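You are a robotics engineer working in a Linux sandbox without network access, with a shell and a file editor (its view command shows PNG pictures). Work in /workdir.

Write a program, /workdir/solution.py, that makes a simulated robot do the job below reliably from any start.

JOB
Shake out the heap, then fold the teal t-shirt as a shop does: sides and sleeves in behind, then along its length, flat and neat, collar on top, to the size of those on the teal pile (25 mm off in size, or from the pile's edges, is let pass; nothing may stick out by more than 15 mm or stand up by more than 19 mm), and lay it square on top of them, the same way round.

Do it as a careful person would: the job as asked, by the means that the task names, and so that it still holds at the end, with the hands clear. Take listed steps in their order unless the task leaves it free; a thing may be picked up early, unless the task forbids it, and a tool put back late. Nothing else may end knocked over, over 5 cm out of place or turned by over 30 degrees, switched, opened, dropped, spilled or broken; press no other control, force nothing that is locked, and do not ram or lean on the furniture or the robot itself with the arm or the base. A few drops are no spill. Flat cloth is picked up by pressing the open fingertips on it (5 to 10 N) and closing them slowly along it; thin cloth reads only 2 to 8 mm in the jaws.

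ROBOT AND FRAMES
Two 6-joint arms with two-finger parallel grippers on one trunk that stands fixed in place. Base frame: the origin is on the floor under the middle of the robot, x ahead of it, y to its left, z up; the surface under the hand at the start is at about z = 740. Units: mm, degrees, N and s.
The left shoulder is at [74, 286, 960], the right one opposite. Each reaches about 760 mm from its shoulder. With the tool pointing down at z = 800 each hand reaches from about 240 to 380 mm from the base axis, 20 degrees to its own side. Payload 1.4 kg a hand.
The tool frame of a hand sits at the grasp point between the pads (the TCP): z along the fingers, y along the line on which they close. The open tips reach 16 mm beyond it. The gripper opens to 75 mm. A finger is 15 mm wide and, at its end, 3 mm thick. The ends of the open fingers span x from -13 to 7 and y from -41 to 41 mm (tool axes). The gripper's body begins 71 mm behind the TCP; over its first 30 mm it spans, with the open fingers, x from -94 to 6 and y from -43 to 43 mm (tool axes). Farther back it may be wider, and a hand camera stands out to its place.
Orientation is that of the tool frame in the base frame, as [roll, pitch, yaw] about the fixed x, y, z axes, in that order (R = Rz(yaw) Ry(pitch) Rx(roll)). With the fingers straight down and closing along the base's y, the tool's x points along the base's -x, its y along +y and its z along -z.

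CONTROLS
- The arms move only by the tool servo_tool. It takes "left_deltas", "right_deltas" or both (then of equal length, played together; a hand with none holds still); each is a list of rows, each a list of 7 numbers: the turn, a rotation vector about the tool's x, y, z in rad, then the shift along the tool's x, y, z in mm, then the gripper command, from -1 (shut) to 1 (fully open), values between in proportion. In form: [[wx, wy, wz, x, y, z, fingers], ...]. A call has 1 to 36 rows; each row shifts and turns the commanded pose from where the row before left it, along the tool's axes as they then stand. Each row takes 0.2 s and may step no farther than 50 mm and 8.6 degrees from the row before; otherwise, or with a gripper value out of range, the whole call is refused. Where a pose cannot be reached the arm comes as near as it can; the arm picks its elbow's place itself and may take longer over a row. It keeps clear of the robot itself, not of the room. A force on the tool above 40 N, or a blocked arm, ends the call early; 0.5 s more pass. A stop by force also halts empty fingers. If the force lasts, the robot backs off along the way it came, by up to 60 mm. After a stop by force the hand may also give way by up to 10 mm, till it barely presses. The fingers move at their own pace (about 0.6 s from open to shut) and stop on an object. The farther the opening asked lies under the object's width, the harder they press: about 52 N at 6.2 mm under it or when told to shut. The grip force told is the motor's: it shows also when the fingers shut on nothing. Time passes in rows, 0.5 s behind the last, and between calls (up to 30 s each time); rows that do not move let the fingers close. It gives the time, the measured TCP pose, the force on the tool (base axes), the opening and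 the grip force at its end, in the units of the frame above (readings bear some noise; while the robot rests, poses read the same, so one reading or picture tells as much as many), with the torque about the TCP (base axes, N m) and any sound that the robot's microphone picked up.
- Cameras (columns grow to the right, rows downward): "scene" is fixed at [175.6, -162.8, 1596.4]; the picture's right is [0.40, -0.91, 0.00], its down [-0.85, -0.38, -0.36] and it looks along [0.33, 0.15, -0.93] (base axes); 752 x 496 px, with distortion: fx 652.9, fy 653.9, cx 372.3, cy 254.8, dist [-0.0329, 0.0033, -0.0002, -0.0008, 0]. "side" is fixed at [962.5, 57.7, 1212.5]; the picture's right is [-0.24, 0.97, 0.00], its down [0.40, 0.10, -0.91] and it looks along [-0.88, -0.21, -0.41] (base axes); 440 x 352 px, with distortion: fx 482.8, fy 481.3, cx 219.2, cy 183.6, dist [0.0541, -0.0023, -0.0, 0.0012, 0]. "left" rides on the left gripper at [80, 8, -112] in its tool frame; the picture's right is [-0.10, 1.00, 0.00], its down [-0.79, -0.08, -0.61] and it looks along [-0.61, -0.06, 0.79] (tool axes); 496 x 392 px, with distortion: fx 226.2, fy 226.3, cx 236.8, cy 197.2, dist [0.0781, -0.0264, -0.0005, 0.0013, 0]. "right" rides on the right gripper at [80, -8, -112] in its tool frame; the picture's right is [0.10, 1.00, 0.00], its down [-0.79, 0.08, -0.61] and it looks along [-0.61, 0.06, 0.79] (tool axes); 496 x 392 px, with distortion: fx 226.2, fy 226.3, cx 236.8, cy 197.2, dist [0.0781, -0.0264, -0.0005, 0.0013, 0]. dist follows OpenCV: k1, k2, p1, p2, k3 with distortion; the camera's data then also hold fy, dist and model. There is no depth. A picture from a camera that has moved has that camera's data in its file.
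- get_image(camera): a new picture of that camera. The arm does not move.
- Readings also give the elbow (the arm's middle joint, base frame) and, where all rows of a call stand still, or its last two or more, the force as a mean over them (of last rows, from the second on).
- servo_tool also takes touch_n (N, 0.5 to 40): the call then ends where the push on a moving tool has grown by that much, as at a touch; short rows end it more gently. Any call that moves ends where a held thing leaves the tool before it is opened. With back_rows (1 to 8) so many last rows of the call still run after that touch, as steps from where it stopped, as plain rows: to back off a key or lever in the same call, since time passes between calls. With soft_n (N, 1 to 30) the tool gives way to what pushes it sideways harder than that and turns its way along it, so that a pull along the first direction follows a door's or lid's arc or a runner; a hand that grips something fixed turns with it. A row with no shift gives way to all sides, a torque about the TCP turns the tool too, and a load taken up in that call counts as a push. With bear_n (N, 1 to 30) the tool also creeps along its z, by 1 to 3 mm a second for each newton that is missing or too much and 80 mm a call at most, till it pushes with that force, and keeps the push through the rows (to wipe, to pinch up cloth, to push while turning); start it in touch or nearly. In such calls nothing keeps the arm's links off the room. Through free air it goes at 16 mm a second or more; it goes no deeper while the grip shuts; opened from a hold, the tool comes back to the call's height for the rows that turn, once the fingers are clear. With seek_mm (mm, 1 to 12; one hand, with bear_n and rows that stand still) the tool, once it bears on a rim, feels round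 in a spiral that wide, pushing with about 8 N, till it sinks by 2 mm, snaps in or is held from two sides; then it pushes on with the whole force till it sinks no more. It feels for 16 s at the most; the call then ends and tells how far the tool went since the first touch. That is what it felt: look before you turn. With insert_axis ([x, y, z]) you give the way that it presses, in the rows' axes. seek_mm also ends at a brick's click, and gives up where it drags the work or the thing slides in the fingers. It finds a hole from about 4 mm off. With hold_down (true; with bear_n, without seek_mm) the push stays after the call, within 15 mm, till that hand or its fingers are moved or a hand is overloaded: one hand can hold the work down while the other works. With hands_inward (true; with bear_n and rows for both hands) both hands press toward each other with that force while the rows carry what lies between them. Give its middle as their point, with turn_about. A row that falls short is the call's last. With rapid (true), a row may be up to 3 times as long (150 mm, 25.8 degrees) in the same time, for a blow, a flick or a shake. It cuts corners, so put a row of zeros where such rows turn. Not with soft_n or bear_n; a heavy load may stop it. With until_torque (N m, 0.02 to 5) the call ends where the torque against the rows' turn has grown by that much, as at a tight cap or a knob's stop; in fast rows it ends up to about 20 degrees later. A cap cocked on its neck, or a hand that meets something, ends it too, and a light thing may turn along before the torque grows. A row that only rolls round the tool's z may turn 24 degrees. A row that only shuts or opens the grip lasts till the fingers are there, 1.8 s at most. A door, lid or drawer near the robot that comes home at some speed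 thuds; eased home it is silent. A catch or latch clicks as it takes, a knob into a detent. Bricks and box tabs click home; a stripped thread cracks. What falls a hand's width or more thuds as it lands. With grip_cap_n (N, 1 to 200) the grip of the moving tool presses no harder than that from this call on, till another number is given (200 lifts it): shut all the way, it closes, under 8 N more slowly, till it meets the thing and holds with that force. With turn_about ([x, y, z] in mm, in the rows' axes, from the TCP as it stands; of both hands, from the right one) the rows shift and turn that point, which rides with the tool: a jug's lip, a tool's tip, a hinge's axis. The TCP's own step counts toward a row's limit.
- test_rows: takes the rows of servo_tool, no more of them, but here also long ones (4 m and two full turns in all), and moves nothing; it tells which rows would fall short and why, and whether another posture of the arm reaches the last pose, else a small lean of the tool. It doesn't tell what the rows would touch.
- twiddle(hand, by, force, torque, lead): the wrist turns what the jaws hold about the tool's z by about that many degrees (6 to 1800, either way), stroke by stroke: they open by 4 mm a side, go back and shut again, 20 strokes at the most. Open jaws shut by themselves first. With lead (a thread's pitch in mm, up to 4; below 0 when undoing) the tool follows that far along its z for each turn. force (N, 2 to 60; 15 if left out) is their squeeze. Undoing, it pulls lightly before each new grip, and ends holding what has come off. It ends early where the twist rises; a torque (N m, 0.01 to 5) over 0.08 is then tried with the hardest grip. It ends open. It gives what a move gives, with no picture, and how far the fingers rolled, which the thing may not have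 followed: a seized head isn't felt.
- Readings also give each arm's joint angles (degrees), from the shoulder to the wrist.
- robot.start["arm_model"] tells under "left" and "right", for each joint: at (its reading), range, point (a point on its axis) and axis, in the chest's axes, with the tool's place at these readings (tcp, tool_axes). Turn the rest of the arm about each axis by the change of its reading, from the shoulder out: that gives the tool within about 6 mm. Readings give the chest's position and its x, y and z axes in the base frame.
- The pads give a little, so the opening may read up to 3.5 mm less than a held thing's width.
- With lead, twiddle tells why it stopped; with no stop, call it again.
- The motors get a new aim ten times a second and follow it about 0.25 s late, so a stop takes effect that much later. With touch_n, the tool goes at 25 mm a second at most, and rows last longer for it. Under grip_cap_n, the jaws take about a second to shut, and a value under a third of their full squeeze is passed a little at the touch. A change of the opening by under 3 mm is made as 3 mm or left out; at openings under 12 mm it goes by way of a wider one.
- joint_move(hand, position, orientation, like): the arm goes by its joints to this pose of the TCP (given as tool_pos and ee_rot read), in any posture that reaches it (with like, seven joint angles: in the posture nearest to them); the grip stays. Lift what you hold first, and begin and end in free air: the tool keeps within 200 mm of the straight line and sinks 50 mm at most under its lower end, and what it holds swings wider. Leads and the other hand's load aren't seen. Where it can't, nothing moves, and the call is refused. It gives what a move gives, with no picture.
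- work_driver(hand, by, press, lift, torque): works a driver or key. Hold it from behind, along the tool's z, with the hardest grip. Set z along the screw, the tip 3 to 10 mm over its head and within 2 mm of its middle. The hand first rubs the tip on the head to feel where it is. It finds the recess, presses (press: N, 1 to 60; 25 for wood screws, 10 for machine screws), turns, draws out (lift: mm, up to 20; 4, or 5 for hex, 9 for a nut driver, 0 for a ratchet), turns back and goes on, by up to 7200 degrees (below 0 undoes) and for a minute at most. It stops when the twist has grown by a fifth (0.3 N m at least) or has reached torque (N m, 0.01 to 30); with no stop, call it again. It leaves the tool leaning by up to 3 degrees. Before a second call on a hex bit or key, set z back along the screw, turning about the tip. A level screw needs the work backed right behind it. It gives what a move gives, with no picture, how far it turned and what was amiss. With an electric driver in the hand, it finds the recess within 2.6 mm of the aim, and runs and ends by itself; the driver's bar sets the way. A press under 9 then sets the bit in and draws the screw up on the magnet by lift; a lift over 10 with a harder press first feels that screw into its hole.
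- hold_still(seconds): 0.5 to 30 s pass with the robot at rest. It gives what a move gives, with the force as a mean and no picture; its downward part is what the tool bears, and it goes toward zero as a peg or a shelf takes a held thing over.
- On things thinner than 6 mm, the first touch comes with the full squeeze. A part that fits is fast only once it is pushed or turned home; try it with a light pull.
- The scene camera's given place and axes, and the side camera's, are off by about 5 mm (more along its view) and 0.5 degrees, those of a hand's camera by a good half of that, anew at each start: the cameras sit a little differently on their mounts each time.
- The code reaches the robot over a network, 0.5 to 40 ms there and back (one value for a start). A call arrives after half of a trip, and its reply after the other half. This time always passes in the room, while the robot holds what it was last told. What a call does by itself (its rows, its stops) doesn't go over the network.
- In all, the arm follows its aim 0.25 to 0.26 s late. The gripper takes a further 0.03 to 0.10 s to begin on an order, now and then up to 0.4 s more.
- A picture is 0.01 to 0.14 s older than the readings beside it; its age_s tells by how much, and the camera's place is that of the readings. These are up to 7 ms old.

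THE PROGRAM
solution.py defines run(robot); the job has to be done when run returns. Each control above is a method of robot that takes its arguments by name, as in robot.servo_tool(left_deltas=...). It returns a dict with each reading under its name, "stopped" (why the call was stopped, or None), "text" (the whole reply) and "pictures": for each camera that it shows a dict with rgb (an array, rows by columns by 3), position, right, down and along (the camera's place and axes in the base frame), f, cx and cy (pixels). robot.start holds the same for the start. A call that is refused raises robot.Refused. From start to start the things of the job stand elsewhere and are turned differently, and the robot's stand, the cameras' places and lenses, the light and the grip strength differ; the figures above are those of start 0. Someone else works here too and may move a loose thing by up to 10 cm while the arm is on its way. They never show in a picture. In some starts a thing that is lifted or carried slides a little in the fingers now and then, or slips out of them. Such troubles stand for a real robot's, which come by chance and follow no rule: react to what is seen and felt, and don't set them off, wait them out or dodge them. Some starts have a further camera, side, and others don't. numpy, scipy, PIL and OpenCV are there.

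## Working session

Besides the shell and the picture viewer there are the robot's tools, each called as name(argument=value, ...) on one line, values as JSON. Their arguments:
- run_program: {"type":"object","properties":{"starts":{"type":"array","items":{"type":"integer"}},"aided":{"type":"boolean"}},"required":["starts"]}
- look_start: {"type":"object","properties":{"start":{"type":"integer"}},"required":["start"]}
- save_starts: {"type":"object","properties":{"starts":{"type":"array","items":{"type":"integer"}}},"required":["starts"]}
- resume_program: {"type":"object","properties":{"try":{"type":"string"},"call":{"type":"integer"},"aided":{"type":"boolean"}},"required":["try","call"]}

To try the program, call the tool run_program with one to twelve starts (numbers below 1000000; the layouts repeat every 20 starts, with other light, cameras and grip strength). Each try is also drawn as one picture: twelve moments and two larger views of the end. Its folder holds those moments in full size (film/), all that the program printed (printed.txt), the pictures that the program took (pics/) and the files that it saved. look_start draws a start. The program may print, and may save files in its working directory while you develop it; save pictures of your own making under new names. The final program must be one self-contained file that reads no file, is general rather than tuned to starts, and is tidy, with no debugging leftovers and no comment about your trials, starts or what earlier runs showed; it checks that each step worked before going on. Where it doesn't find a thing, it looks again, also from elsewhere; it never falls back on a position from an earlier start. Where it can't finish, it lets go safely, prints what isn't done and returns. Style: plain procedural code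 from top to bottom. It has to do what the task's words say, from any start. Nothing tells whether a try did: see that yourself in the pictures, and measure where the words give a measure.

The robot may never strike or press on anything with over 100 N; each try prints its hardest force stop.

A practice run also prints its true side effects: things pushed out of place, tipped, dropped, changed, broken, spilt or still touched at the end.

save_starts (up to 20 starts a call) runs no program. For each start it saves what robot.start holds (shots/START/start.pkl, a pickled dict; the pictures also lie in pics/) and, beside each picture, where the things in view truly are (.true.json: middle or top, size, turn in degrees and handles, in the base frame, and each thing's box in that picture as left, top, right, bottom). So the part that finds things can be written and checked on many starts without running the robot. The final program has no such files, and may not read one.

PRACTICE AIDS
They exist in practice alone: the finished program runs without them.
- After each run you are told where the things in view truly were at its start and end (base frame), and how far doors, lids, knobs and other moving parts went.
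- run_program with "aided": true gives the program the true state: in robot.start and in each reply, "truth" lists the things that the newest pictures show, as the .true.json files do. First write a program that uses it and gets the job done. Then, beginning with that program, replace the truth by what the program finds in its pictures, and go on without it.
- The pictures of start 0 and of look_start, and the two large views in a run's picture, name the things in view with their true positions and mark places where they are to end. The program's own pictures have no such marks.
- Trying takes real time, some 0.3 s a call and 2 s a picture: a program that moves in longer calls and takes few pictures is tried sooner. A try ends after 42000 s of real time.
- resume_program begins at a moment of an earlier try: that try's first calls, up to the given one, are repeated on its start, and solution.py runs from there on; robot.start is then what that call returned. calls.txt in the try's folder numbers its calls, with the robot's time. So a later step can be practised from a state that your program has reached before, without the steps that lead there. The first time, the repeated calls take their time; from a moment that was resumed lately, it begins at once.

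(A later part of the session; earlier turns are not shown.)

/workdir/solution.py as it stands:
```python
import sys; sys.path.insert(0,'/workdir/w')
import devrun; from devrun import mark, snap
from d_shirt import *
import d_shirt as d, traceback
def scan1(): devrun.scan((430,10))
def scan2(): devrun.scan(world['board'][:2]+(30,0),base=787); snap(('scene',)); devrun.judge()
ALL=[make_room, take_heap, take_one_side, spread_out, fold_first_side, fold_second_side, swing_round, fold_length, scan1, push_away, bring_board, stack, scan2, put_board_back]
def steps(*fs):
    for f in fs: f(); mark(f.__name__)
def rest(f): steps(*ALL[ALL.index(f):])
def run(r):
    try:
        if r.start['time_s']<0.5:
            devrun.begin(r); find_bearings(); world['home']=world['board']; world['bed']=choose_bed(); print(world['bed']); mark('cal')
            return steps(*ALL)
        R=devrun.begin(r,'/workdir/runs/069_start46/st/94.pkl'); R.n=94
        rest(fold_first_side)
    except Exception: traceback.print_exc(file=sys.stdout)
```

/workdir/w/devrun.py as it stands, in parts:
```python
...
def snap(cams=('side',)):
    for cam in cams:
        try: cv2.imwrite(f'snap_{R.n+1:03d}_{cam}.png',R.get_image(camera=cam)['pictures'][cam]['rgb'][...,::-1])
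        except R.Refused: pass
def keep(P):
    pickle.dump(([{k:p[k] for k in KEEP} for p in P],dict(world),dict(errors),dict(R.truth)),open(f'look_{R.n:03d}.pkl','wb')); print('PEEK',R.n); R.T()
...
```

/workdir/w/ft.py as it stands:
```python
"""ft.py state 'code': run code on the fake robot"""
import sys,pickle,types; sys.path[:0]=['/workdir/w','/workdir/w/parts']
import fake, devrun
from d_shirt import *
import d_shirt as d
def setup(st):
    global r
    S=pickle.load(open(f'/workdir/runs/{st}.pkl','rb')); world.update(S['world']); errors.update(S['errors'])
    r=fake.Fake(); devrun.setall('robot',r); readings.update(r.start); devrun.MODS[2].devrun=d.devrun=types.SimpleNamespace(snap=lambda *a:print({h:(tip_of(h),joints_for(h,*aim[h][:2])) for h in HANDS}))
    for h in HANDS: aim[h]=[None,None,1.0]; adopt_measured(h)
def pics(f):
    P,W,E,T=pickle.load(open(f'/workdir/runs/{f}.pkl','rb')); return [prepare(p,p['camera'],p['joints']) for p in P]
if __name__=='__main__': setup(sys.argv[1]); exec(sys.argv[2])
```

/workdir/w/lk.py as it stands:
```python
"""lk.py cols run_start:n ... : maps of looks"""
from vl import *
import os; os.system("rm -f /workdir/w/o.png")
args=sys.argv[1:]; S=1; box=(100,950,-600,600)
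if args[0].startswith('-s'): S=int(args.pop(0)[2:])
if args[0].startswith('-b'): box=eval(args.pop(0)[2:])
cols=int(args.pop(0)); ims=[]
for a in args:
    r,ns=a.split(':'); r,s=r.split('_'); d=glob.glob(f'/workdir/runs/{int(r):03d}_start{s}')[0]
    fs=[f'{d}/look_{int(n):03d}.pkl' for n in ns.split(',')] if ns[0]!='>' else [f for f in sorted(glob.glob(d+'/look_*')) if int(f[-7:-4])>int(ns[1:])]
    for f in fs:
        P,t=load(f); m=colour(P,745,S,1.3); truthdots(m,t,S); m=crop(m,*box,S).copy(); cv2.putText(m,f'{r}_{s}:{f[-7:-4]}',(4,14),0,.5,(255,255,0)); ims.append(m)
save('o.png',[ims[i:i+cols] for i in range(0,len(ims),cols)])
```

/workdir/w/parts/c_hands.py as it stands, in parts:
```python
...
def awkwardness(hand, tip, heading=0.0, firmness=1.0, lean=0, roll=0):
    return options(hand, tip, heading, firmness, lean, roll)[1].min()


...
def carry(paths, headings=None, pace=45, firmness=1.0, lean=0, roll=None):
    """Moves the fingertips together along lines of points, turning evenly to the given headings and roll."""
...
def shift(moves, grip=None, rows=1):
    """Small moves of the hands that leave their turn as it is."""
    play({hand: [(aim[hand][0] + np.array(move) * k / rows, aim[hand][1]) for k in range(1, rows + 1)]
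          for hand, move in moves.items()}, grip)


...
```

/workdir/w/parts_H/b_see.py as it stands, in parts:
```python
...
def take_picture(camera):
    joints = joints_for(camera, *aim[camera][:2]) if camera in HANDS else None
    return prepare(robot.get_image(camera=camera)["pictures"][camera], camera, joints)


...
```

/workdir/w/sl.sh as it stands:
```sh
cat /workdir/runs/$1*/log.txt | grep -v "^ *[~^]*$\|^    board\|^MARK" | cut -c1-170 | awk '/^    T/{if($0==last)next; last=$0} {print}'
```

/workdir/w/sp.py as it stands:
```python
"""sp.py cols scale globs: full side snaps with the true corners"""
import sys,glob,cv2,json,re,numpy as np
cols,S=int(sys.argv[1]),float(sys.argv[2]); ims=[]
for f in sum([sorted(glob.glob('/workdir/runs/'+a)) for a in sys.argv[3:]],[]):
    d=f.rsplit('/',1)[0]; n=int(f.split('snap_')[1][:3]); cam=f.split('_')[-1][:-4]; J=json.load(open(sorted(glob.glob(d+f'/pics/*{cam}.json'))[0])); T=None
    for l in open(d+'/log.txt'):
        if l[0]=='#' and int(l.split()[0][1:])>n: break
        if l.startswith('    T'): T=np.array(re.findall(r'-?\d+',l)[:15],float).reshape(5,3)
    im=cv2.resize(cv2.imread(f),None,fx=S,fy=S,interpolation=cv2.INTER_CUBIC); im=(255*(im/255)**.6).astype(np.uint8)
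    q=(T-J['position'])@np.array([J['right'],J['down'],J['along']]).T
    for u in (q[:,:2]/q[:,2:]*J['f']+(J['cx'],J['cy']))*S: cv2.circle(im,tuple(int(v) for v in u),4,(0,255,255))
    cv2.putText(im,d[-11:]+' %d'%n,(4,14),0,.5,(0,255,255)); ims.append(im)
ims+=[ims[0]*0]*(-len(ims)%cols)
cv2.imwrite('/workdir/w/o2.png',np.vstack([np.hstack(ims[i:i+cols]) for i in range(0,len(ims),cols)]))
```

View /workdir/w/o2.png

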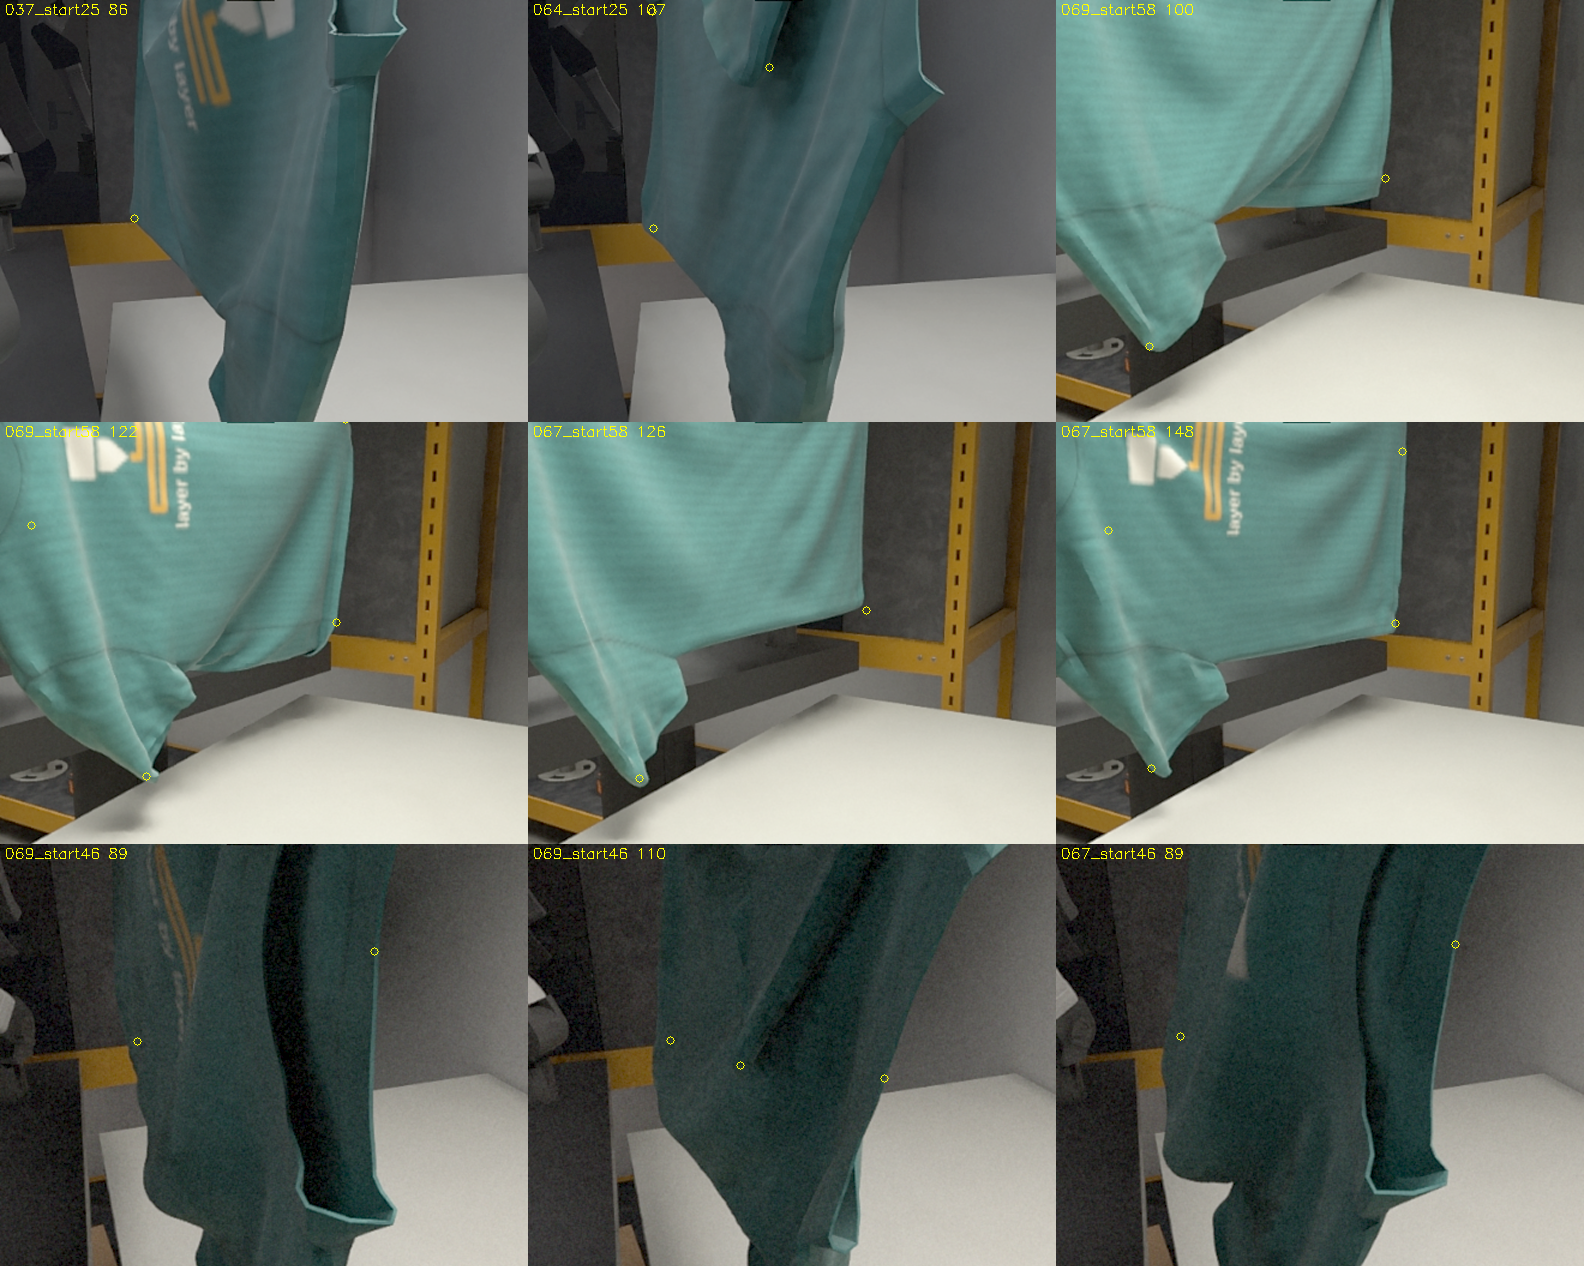

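```bash
cd /workdir; cat > /tmp/e.py <<'E'
middle=world['bed'][1]-305
def go(way,pace,roll=None,extra=16):
    carry({h:[(x,middle+SIDE[h]*(619+extra)/2,TABLE_Z+z) for x,z in way] for h in HANDS},dict.fromkeys(HANDS,0),pace,0.3,roll=roll)
def line(a,b,fr): return [np.array(a)+(np.array(b)-a)*f for f in fr]
FAST=(.17,.34,.51,.66,.78,.87,.93,.97,1)
V={'A':((270,620),[(820,100)],40),'B':((270,575),[(820,190)],40),'C':((270,560),[(380,450),(620,370),(820,170)],40),
   'D':((270,590),line((270,590),(820,100),FAST),140),'E':((270,580),line((270,580),(820,170),FAST),140)}
for roll,names in ((85,'ABCDE'),(0,'ABDE')):
    for n in names:
        s,way,pace=V[n]
        go([(380,630)],70,roll); go([s],40); shift(dict.fromkeys(HANDS,(0,0,0)),rows=2); snap(); print('VAR',n,roll)
        go(way,pace); devrun.keep([take_picture('scene')]); snap()
E
python3 w/ft.py 069_start46/st/87 "d.devrun.snap=snap=lambda *a:0; devrun.keep=take_picture=snap; rolls.update(left=85,right=85); S=pickle.load(open('runs/069_start46/st/87.pkl','rb')); sweep({h:[joints_for(h,*S['aim'][h][:2])] for h in HANDS})
$(cat /tmp/e.py)
print(r.t)" && python3 w/mk.py 069_start46 87 - < /tmp/e.py
```

```text
VAR A 85
VAR B 85
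VAR C 85
VAR D 85
VAR E 85
Traceback (most recent call last):
  File "/workdir/w/ft.py", line 13, in <module>
    if __name__=='__main__': setup(sys.argv[1]); exec(sys.argv[2])
                                                 ~~~~^^^^^^^^^^^^^
  File "<string>", line 12, in <module>
  File "<string>", line 4, in go
  File "/workdir/w/parts/c_hands.py", line 89, in carry
    routes[hand] = postures(hand, tips, np.linspace((first[0], rolls[hand]), last, len(tips) + 1)[1:], firmness, lean, first)
                   ~~~~~~~~^^^^^^^^^^^^^^^^^^^^^^^^^^^^^^^^^^^^^^^^^^^^^^^^^^^^^^^^^^^^^^^^^^^^^^^^^^^^^^^^^^^^^^^^^^^^^^^^^^
  File "/workdir/w/parts/c_hands.py", line 67, in postures
    raise Trouble(f"the {hand} hand cannot reach {np.round(tip)}")
a_motion.Trouble: the left hand cannot reach [ 270.  302. 1360.]
```

```bash
cd /workdir; python3 - <<'E'
s=open('/tmp/e.py').read()
s=s.replace("go([(380,630)],70,roll); go([s],40)","s=(next(x for x in range(270,450,10) if all(awkwardness(h,np.array([x,middle+SIDE[h]*317,TABLE_Z+s[1]]),0,.3,roll=roll)<8 for h in HANDS)),s[1]); print(s); go([(400,630)],70,roll); go([s],40)").replace("(0,'ABDE')","(20,'BDE')")
open('/tmp/e.py','w').write(s)
E
python3 w/ft.py 069_start46/st/87 "d.devrun.snap=snap=lambda *a:0; devrun.keep=take_picture=snap; rolls.update(left=85,right=85); S=pickle.load(open('runs/069_start46/st/87.pkl','rb')); sweep({h:[joints_for(h,*S['aim'][h][:2])] for h in HANDS})
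$(cat /tmp/e.py)
print(r.t)" && python3 w/mk.py 069_start46 87 - < /tmp/e.py
```

```text
(270, 620)
VAR A 85
(270, 575)
VAR B 85
(270, 560)
VAR C 85
(270, 590)
VAR D 85
(270, 580)
VAR E 85
(270, 575)
VAR B 20
(270, 590)
VAR D 20
(270, 580)
VAR E 20
65.3
```

resume_program(try="069_start46", call=87, aided=true)

```text
start 46: the program ran to its end; ended at 184 s after 56 calls; force stops 0; side effects: shirt board was pushed out of place; shop shirt is still touched; picture: runs/071_start46/film.png
truly, at the start (base frame, mm): teal t-shirt middle [518.0, -56.0, 784.0], its own corners (two of the hem, then the upper outer ends) [[507.0, 37.0, 744.0], [537.0, -67.0, 742.0], [390.0, 19.0, 752.0], [576.0, 14.0, 741.0]], the middle of its top edge [491.0, -167.0, 745.0], 12% lying open; smoked cupboard door middle [-99.0, 448.0, 1228.0], turned to 0.0 degrees (shut 0.0, open 110.0)
truly, at the end (base frame, mm): teal t-shirt middle [681.0, -89.0, 788.0], its own corners (two of the hem, then the upper outer ends) [[817.0, 293.0, 902.0], [494.0, 240.0, 742.0], [385.0, -278.0, 741.0], [757.0, -240.0, 795.0]], the middle of its top edge [734.0, -387.0, 793.0], 70% lying open
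truly, parts that move: smoked cupboard door turns from 0 (shut) to 110 (open) degrees: 0 at the start, 0 to 0 on the way, 0 at the end
```

```bash
cd /workdir; sh w/sl.sh 071 | grep -B2 -A3 VAR | grep -v "^--\|PEEK"; python3 w/lk.py -s2 -b330,860,-170,350 4 '71_46:>0'; python3 w/sp.py 4 0.9 '071*/snap*'
```

```text
#90 9r 118.1s 2  |l 239,293,1368 e-5,-13,2 F1,-1,0 w2.0 |r 254,-326,1366 e-1,8,2 F0,2,-1 w2.7
    T [[265, 284, 1354], [288, 232, 948], [336, -275, 830], [227, -245, 1253]] neck [288, -393, 1192] open 0.14 top 1371.0
VAR A 85
#92 39r 122.8s 20R  |l 798,297,856 e-4,-12,-4 F-4,-2,1 w2.0 |r 801,-318,838 e-4,14,-7 F-8,2,2 w2.7
    T [[812, 284, 820], [473, 245, 742], [344, -270, 741], [723, -247, 755]] neck [694, -393, 742] open 0.74 top 836.0
#97 7r 127.8s 2  |l 242,294,1322 e-2,-12,1 F-0,-2,-2 w2.3 |r 252,-326,1322 e-4,8,3 F1,3,-1 w2.7
    T [[268, 285, 1308], [309, 233, 903], [332, -275, 784], [224, -247, 1207]] neck [283, -393, 1145] open 0.16 top 1326.0
VAR B 85
#99 33r 132.1s 18R  |l 795,295,942 e-6,-14,-7 F-6,-1,0 w2.0 |r 801,-319,927 e-4,14,-7 F-7,2,0 w2.7
    T [[811, 283, 906], [507, 244, 742], [382, -264, 741], [754, -245, 812]] neck [729, -394, 776] open 0.67 top 925.0
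#104 7r 137.0s 2  |l 242,295,1306 e-3,-11,-0 F1,-2,0 w2.3 |r 253,-327,1306 e-2,7,1 F0,2,-0 w2.7
    T [[268, 285, 1292], [296, 235, 886], [330, -275, 766], [226, -249, 1189]] neck [286, -394, 1127] open 0.15 top 1309.0
VAR C 85
#106 39r 141.9s 20R  |l 801,296,932 e-1,-13,2 F2,-2,0 w2.3 |r 800,-319,910 e-5,13,-4 F-7,1,0 w2.7
    T [[813, 280, 893], [505, 247, 742], [373, -256, 742], [757, -247, 791]] neck [722, -396, 764] open 0.69 top 909.0
#111 5r 146.6s 2  |l 240,297,1336 e-5,-9,1 F0,-2,-2 w2.3 |r 252,-325,1338 e-3,9,4 F1,2,-2 w2.7
    T [[266, 288, 1323], [305, 237, 919], [322, -274, 798], [224, -246, 1222]] neck [284, -392, 1160] open 0.15 top 1342.0
VAR D 85
#113 24r 149.5s 10R  |l 801,299,864 e-1,-11,4 F-9,-1,2 w2.3 |r 801,-320,846 e-3,13,2 F-4,2,0 w2.7
    T [[814, 287, 829], [445, 244, 742], [324, -264, 741], [719, -245, 767]] neck [681, -392, 746] open 0.79 top 845.0
#118 5r 154.7s 2  |l 242,294,1323 e-3,-12,-2 F0,-1,-0 w2.3 |r 253,-325,1323 e-3,9,-1 F2,4,-1 w2.7
    T [[268, 286, 1309], [294, 238, 903], [326, -275, 785], [225, -248, 1207]] neck [283, -394, 1145] open 0.15 top 1327.0
VAR E 85
#120 19r 157.4s 10R  |l 799,297,936 e-2,-12,6 F-7,-1,0 w2.3 |r 801,-319,914 e-4,13,0 F-8,2,0 w2.7
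    T [[815, 287, 901], [503, 252, 742], [370, -248, 741], [746, -241, 808]] neck [714, -392, 772] open 0.69 top 916.0
#125 5r 162.5s 2  |l 242,297,1317 e-3,-8,4 F-0,-3,-0 w2.3 |r 252,-326,1321 e-4,11,2 F0,3,0 w2.7
    T [[266, 299, 1311], [269, 235, 891], [326, -288, 803], [249, -242, 1192]] neck [298, -381, 1172] open 0.12 top 1350.0
VAR B 20
#127 31r 167.1s 19R  |l 799,294,948 e-2,-14,1 F4,-2,1 w2.3 |r 798,-317,926 e-7,16,-7 F-9,2,0 w2.3
    T [[815, 293, 917], [498, 235, 742], [399, -284, 742], [762, -239, 799]] neck [745, -386, 795] open 0.67 top 945.0
#132 5r 172.1s 2  |l 241,297,1330 e-3,-8,2 F-1,-2,1 w2.3 |r 253,-325,1334 e-3,12,0 F0,4,-2 w2.7
    T [[265, 299, 1325], [286, 238, 905], [337, -285, 814], [248, -240, 1205]] neck [309, -373, 1185] open 0.13 top 1361.0
VAR D 20
#134 20r 174.9s 11R  |l 798,294,859 e-4,-14,2 F-8,-1,-0 w2.3 |r 801,-317,843 e-3,16,-1 F-9,2,1 w2.3
    T [[814, 294, 831], [438, 235, 742], [339, -287, 741], [725, -239, 755]] neck [703, -387, 760] open 0.78 top 862.0
#139 6r 180.4s 2  |l 241,299,1322 e-3,-6,4 F-1,-2,1 w2.3 |r 252,-325,1325 e-4,13,1 F1,3,-3 w2.3
    T [[265, 302, 1317], [253, 241, 898], [295, -285, 801], [249, -238, 1197]] neck [299, -372, 1174] open 0.11 top 1352.0
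VAR E 20
#141 21r 183.4s 11R  |l 801,292,932 e-0,-15,4 F1,-1,-1 w2.3 |r 803,-319,912 e-2,14,-1 F5,2,1 w2.3
    T [[817, 293, 902], [494, 240, 742], [385, -278, 741], [758, -241, 793]] neck [734, -387, 792] open 0.7 top 932.0
```

View /workdir/w/o.png

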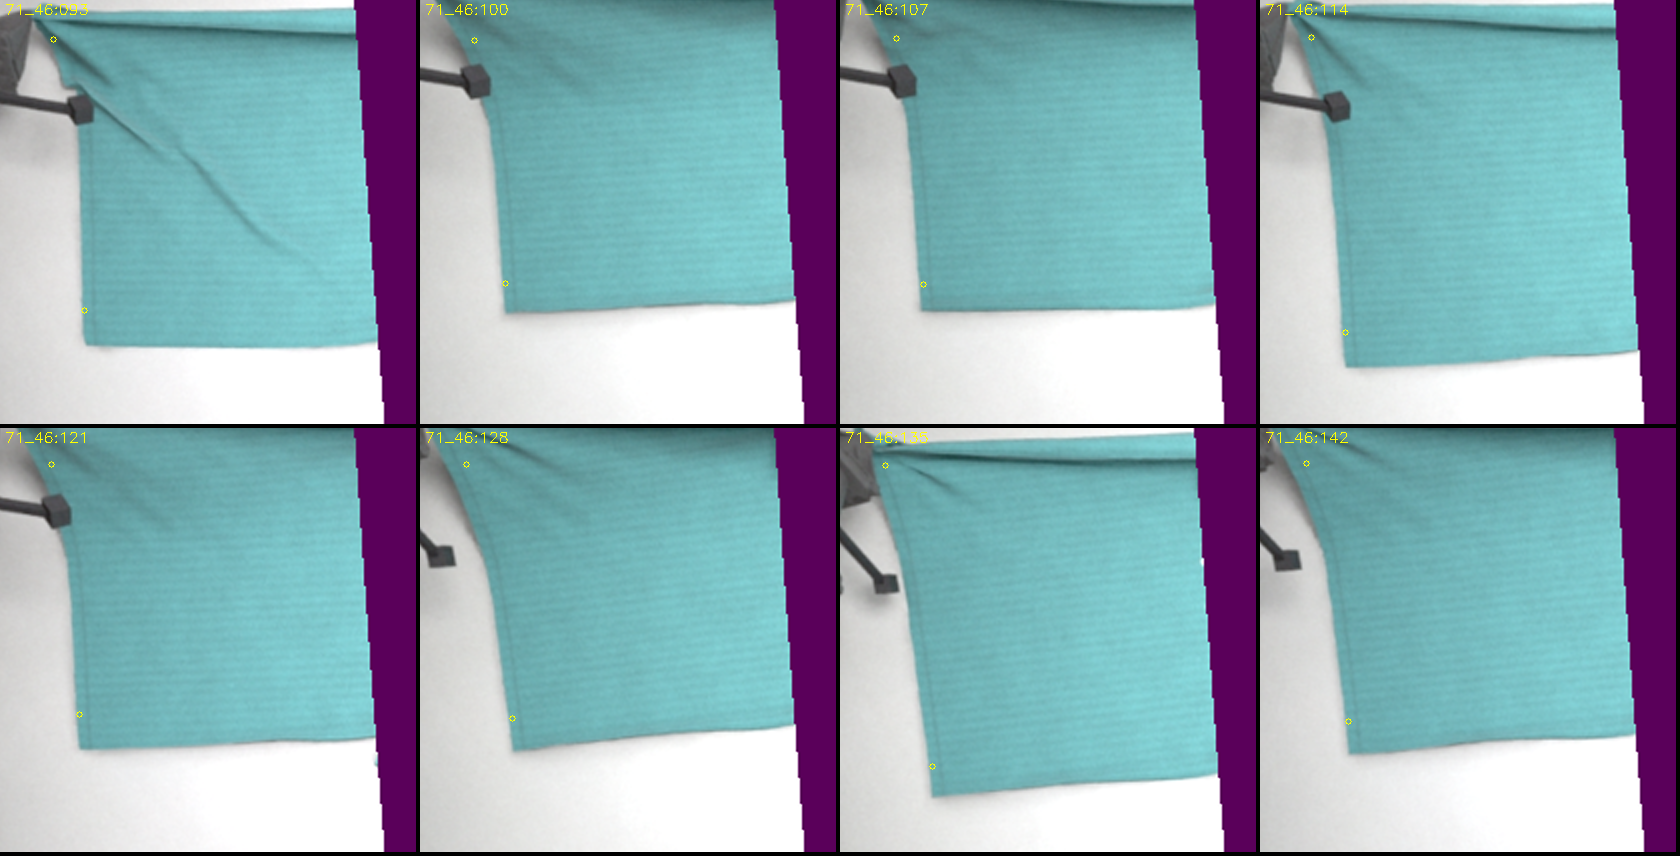

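View /workdir/w/o2.png

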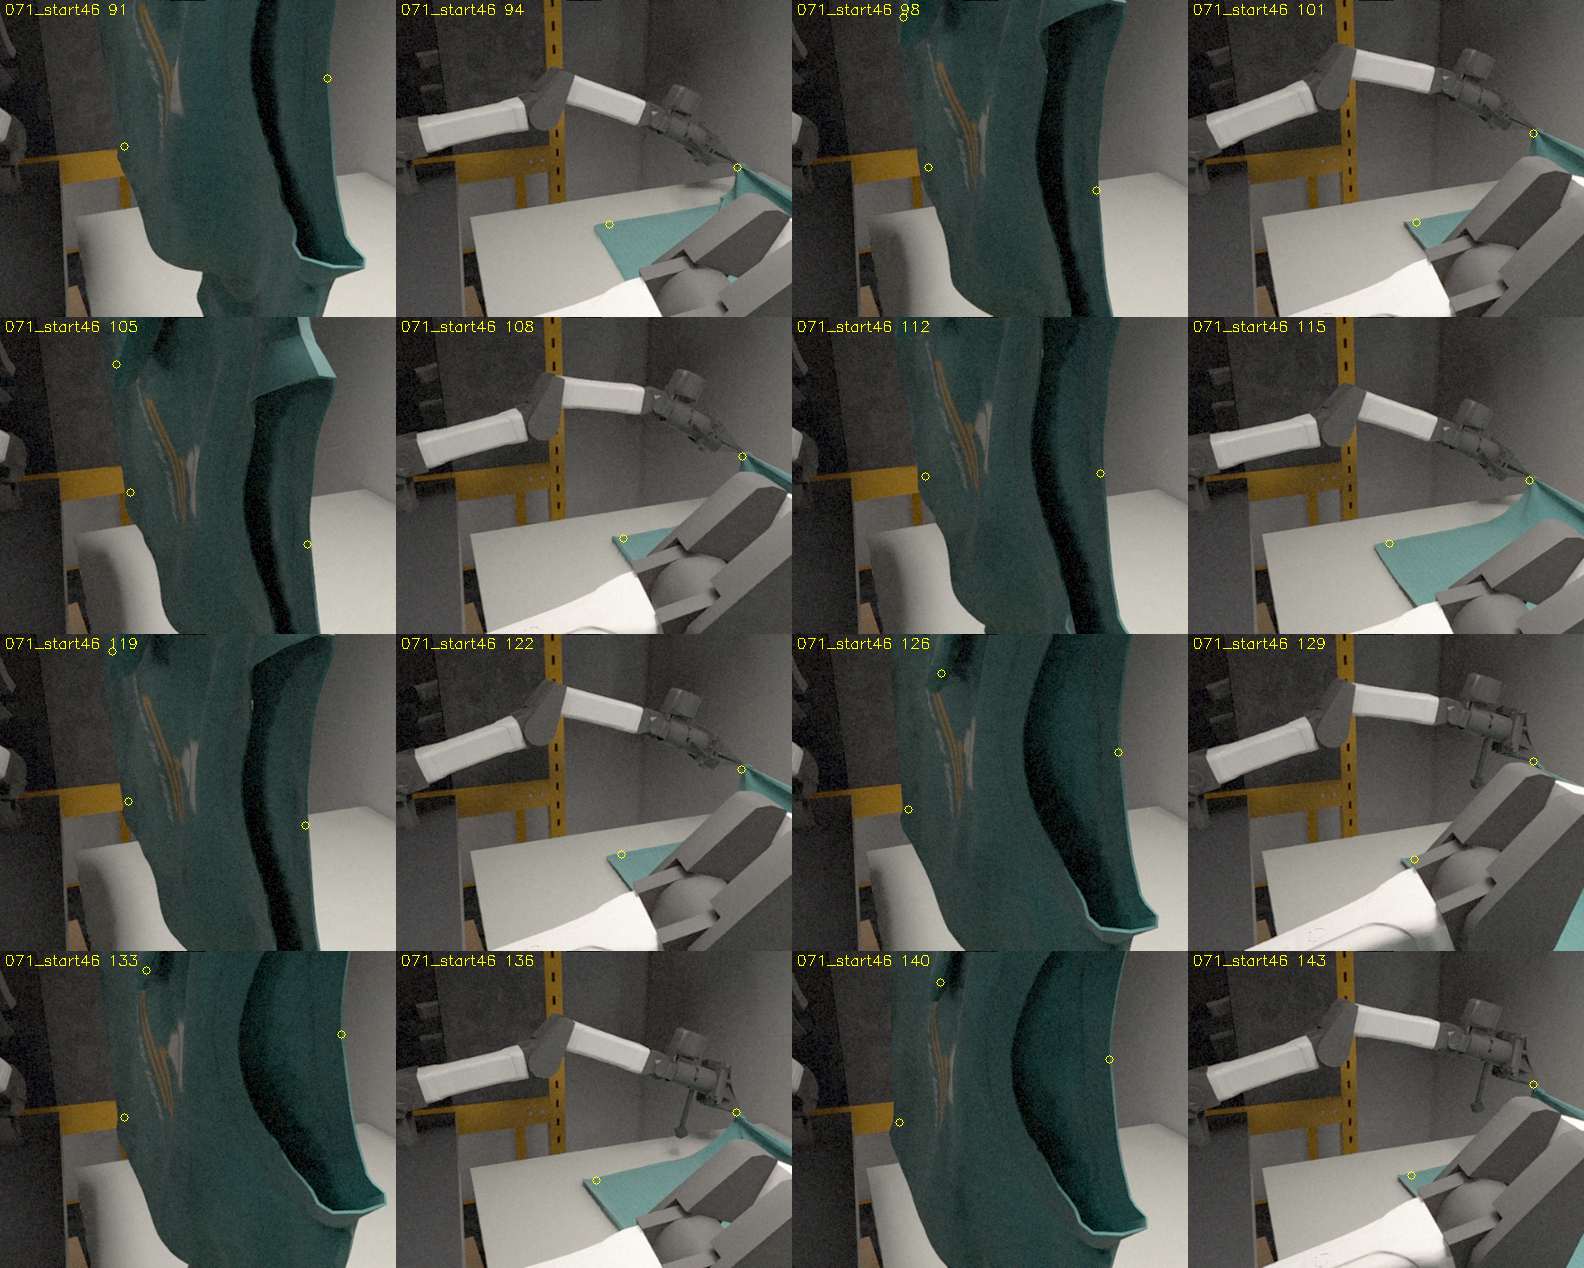

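```bash
cd /workdir; cat w/vl.py; for r in 037_start25 065_start32 066_start53 066_start40 067_start46 067_start58 069_start46 069_start58; do echo == $r; cat runs/$r/log.txt | cut -c1-160| awk '/^sleeve/{exit} /^PEEK/{n=9} n>0{print; n--} /^diag/{print}' | grep -v "w5[0-9]\.\|w0.0"; done
```

```text
import sys,pickle; sys.path.insert(0,'/workdir/w'); sys.path.insert(0,'/workdir/w/parts')
import numpy as np, cv2, glob, importlib, os
for f in sorted(glob.glob('/workdir/w/parts/?_*.py')): exec('from %s import *'%os.path.basename(f)[:-3])
np.set_printoptions(precision=1,suppress=True,linewidth=200,legacy='1.25')
def load(path):
    P,w,e,t=pickle.load(open(path,'rb')); world.update(w); errors.update(e)
    return [prepare(p,p['camera'],p['joints']) for p in P],t
def px(p,s=1): # map image: x up, y left
    c=(np.asarray(p,float)[...,:2]-MAP_ORIGIN)/CELL
    return np.stack([(MAP_XY.shape[1]-1-c[...,1])*s,(MAP_XY.shape[0]-1-c[...,0])*s],-1)
def img(field,s=1):
    f=np.asarray(field,np.float32)
    if f.ndim==2: f=np.dstack([f]*3)
    bad=np.isnan(f).any(2); a=(np.nan_to_num(f).clip(0,1)*255).astype(np.uint8); a[bad]=(90,0,90)
    a=np.ascontiguousarray(a[::-1,::-1]); return cv2.resize(a,None,fx=s,fy=s,interpolation=cv2.INTER_CUBIC) if s!=1 else a
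def colour(P,z=743,s=1,gain=1.5): return img(chart(P,'colour',z).clip(0,9)**0.7*gain*0.7,s)
def line(a,pts,c=(255,0,0),s=1,closed=False): cv2.polylines(a,[(px(pts,s)*8+(s-1)*4).round().astype(np.int32)],closed,c,1,cv2.LINE_AA,3)
def dot(a,p,c=(255,0,0),s=1,r=3): cv2.circle(a,tuple((px(p,s)+(s-1)/2).round().astype(int)),r,c,1)
def crop(a,x0,x1,y0,y1,s=1):
    (u0,v0),(u1,v1)=px([(x1,y1),(x0,y0)],s).astype(int); return a[max(v0,0):v1,max(u0,0):u1]
def truthdots(a,t,s=1):
    sh=t.get('teal t-shirt')
    if sh and 'own_corners' in sh:
        for p in sh['own_corners']: dot(a,p,(255,255,0),s)
def save(name,rows):
    if isinstance(rows,np.ndarray): rows=[[rows]]
    R=[np.hstack([np.pad(a,((0,max(b.shape[0] for b in r)-a.shape[0]),(0,4),(0,0))) for a in r]) for r in rows]
    W=max(r.shape[1] for r in R); A=np.vstack([np.pad(r,((0,4),(0,W-r.shape[1]),(0,0))) for r in R])
    cv2.imwrite('/workdir/w/'+name,A[...,::-1])
== 037_start25
PEEK 54
    T [[428, -53, 742], [343, -232, 757], [427, -339, 1276], [332, -154, 746]] neck [447, -274, 911] open 0.15 top 1286.0
    T [[428, -53, 742], [343, -232, 757], [427, -339, 1276], [332, -154, 746]] neck [447, -274, 911] open 0.15 top 1286.0
    T [[428, -53, 743], [343, -232, 757], [427, -339, 1276], [332, -154, 746]] neck [447, -274, 911] open 0.15 top 1286.0
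    T [[430, -56, 742], [343, -232, 757], [427, -339, 1276], [332, -154, 746]] neck [447, -274, 911] open 0.15 top 1287.0
#58 22r 75.5s 1  |l 412,-87,770 e10,-16,30 F-2,0,8 w4.0
diagonal 743.1400209793649
PEEK 76
    T [[723, 253, 821], [476, -29, 742], [764, -478, 750], [256, -2, 742]] neck [419, -342, 742] open 0.69 top 824.0
== 065_start32
PEEK 54
    T [[323, -135, 741], [443, -357, 744], [408, -441, 1239], [481, -241, 741]] neck [401, -489, 898] open 0.16 top 1256.0
    T [[323, -135, 741], [443, -357, 744], [408, -441, 1239], [481, -241, 741]] neck [401, -489, 898] open 0.16 top 1256.0
#56 46r 79.8s 13R  |r 364,3,1467 e3,2,-13 F-1,-2,-4 w2.6
    T [[353, -24, 742], [308, 135, 950], [347, 6, 1470], [272, 157, 831]] neck [421, 46, 1144] open 0.08 top 1497.0
#57 31r 81.9s 8R  |r 372,12,1458 e12,11,-22 F1,1,2 w2.6
    T [[261, -11, 741], [426, 25, 927], [356, 16, 1461], [373, 59, 798]] neck [435, -34, 1142] open 0.08 top 1488.0
#58 66r 86.6s 20R  |r 420,-438,999 e-2,4,3 F2,-1,2 w2.5
PEEK 62
    T [[318, 3, 741], [390, -31, 752], [408, -440, 999], [384, 109, 749]] neck [401, -231, 742] open 0.23 top 1009.0
    T [[318, 3, 741], [390, -31, 752], [408, -440, 999], [384, 109, 749]] neck [401, -231, 742] open 0.23 top 1009.0
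    T [[318, 3, 741], [390, -31, 752], [408, -440, 999], [384, 109, 748]] neck [401, -231, 742] open 0.23 top 1009.0
    T [[318, 3, 741], [390, -31, 752], [408, -440, 999], [384, 109, 747]] neck [401, -231, 742] open 0.23 top 1009.0
#66 79r 99.1s 1  |l 373,88,758 e7,-12,19 F0,-0,8 w3.2
diagonal 716.2267131882857
PEEK 81
    T [[365, -103, 748], [461, -372, 741], [407, -440, 1240], [463, -194, 744]] neck [457, -487, 895] open 0.16 top 1257.0
    T [[365, -103, 748], [461, -372, 741], [407, -440, 1240], [463, -194, 744]] neck [457, -487, 895] open 0.16 top 1257.0
    T [[365, -104, 748], [461, -372, 741], [407, -440, 1240], [463, -194, 744]] neck [457, -487, 895] open 0.16 top 1257.0
    T [[375, -116, 741], [461, -372, 741], [407, -440, 1240], [463, -195, 744]] neck [457, -487, 895] open 0.15 top 1258.0
#85 89r 129.8s 1  |l 375,-174,775 e12,-26,38 F-1,-0,8 w5.1
diagonal 786.3863448764557
PEEK 104
    T [[726, 426, 796], [492, 108, 746], [753, -328, 747], [373, 184, 741]] neck [504, -171, 742] open 0.55 top 819.0
== 066_start53
PEEK 66
    T [[408, -104, 742], [354, -376, 750], [432, -445, 1258], [357, -299, 743]] neck [458, -382, 893] open 0.17 top 1265.0
    T [[408, -104, 742], [354, -376, 750], [432, -445, 1258], [357, -299, 743]] neck [458, -382, 893] open 0.17 top 1265.0
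    T [[408, -104, 742], [354, -376, 750], [432, -445, 1258], [357, -299, 743]] neck [458, -382, 893] open 0.17 top 1265.0
    T [[418, -111, 742], [354, -376, 750], [432, -445, 1258], [357, -298, 743]] neck [458, -382, 892] open 0.17 top 1265.0
#70 17r 97.2s 1  |l 426,-132,762 e18,-17,35 F-0,0,4 w2.9
diagonal 780.3017602458232
PEEK 89
    T [[739, 417, 823], [487, 100, 746], [823, -276, 743], [320, 145, 747]] neck [476, -189, 742] open 0.65 top 838.0
== 066_start40
PEEK 54
    T [[380, -142, 755], [493, -409, 745], [416, -452, 1240], [481, -306, 741]] neck [398, -510, 925] open 0.14 top 1264.0
    T [[380, -142, 755], [493, -409, 745], [416, -452, 1240], [481, -306, 741]] neck [397, -507, 925] open 0.14 top 1264.0
    T [[381, -142, 756], [493, -409, 745], [416, -452, 1240], [481, -306, 741]] neck [397, -508, 925] open 0.14 top 1264.0
    T [[392, -150, 743], [493, -409, 745], [416, -452, 1240], [481, -306, 741]] neck [397, -507, 925] open 0.13 top 1264.0
#58 48r 82.6s 1  |l 394,-182,763 e13,-22,38 F-2,3,6 w4.5
diagonal 763.9305602258557
PEEK 76
    T [[729, 262, 815], [503, -56, 748], [774, -475, 750], [373, -9, 741]] neck [519, -344, 742] open 0.54 top 835.0
== 067_start46
PEEK 54
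    T [[435, -129, 742], [492, -356, 742], [426, -448, 1264], [340, -287, 749]] neck [455, -412, 889] open 0.18 top 1274.0
    T [[435, -129, 742], [492, -356, 742], [426, -448, 1264], [340, -287, 749]] neck [455, -412, 889] open 0.18 top 1274.0
    T [[435, -129, 742], [492, -356, 742], [426, -448, 1264], [340, -287, 749]] neck [455, -412, 889] open 0.18 top 1274.0
    T [[446, -141, 742], [492, -356, 742], [426, -448, 1264], [340, -287, 749]] neck [455, -412, 889] open 0.18 top 1274.0
diagonal 764.143058785119
PEEK 77
    T [[746, 398, 817], [576, 106, 742], [780, -321, 753], [303, 122, 743]] neck [456, -215, 742] open 0.67 top 831.0
== 067_start58
PEEK 90
    T [[470, -124, 742], [370, -329, 766], [427, -447, 1260], [340, -293, 750]] neck [446, -409, 893] open 0.15 top 1270.0
    T [[470, -124, 742], [370, -329, 766], [427, -447, 1260], [340, -293, 750]] neck [446, -408, 893] open 0.15 top 1270.0
    T [[470, -124, 742], [370, -329, 766], [427, -447, 1260], [340, -293, 750]] neck [446, -408, 893] open 0.15 top 1270.0
    T [[489, -140, 743], [370, -329, 766], [427, -447, 1260], [341, -293, 750]] neck [446, -409, 893] open 0.15 top 1270.0
diagonal 774.8100798530004
PEEK 114
    T [[751, 415, 819], [533, 114, 742], [747, -331, 761], [313, 148, 743]] neck [458, -192, 742] open 0.63 top 834.0
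== 069_start46
PEEK 54
    T [[466, -124, 742], [378, -329, 773], [427, -449, 1264], [371, -290, 749]] neck [443, -407, 892] open 0.15 top 1274.0
    T [[466, -124, 742], [378, -329, 773], [427, -449, 1264], [371, -290, 749]] neck [443, -408, 892] open 0.15 top 1274.0
    T [[466, -124, 742], [378, -329, 773], [427, -449, 1264], [371, -290, 749]] neck [443, -408, 892] open 0.15 top 1274.0
    T [[487, -140, 742], [378, -329, 774], [427, -449, 1264], [371, -290, 750]] neck [443, -408, 892] open 0.15 top 1274.0
diagonal 788.7503881539888
PEEK 78
    T [[742, 418, 803], [524, 94, 741], [789, -322, 752], [297, 126, 743]] neck [451, -208, 742] open 0.67 top 817.0
== 069_start58
PEEK 66
    T [[455, -101, 742], [353, -384, 745], [423, -449, 1265], [357, -298, 749]] neck [454, -374, 896] open 0.17 top 1274.0
    T [[455, -101, 742], [353, -384, 745], [423, -449, 1265], [357, -298, 749]] neck [454, -374, 896] open 0.17 top 1274.0
    T [[455, -101, 742], [353, -384, 745], [423, -449, 1265], [357, -298, 749]] neck [453, -374, 896] open 0.17 top 1274.0
    T [[468, -112, 742], [353, -384, 745], [423, -449, 1265], [357, -298, 749]] neck [454, -375, 896] open 0.16 top 1274.0
diagonal 778.5947970926591
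PEEK 89
    T [[744, 418, 815], [461, 104, 746], [783, -308, 750], [298, 144, 746]] neck [443, -189, 742] open 0.65 top 823.0
```

```bash
cd /workdir; python3 w/lk.py -s4 -b300,540,-270,-20 4 37_25:54 65_32:81 66_53:66 66_40:54 67_46:54 67_58:90 69_46:54 69_58:66
```

```text
(no output)
```

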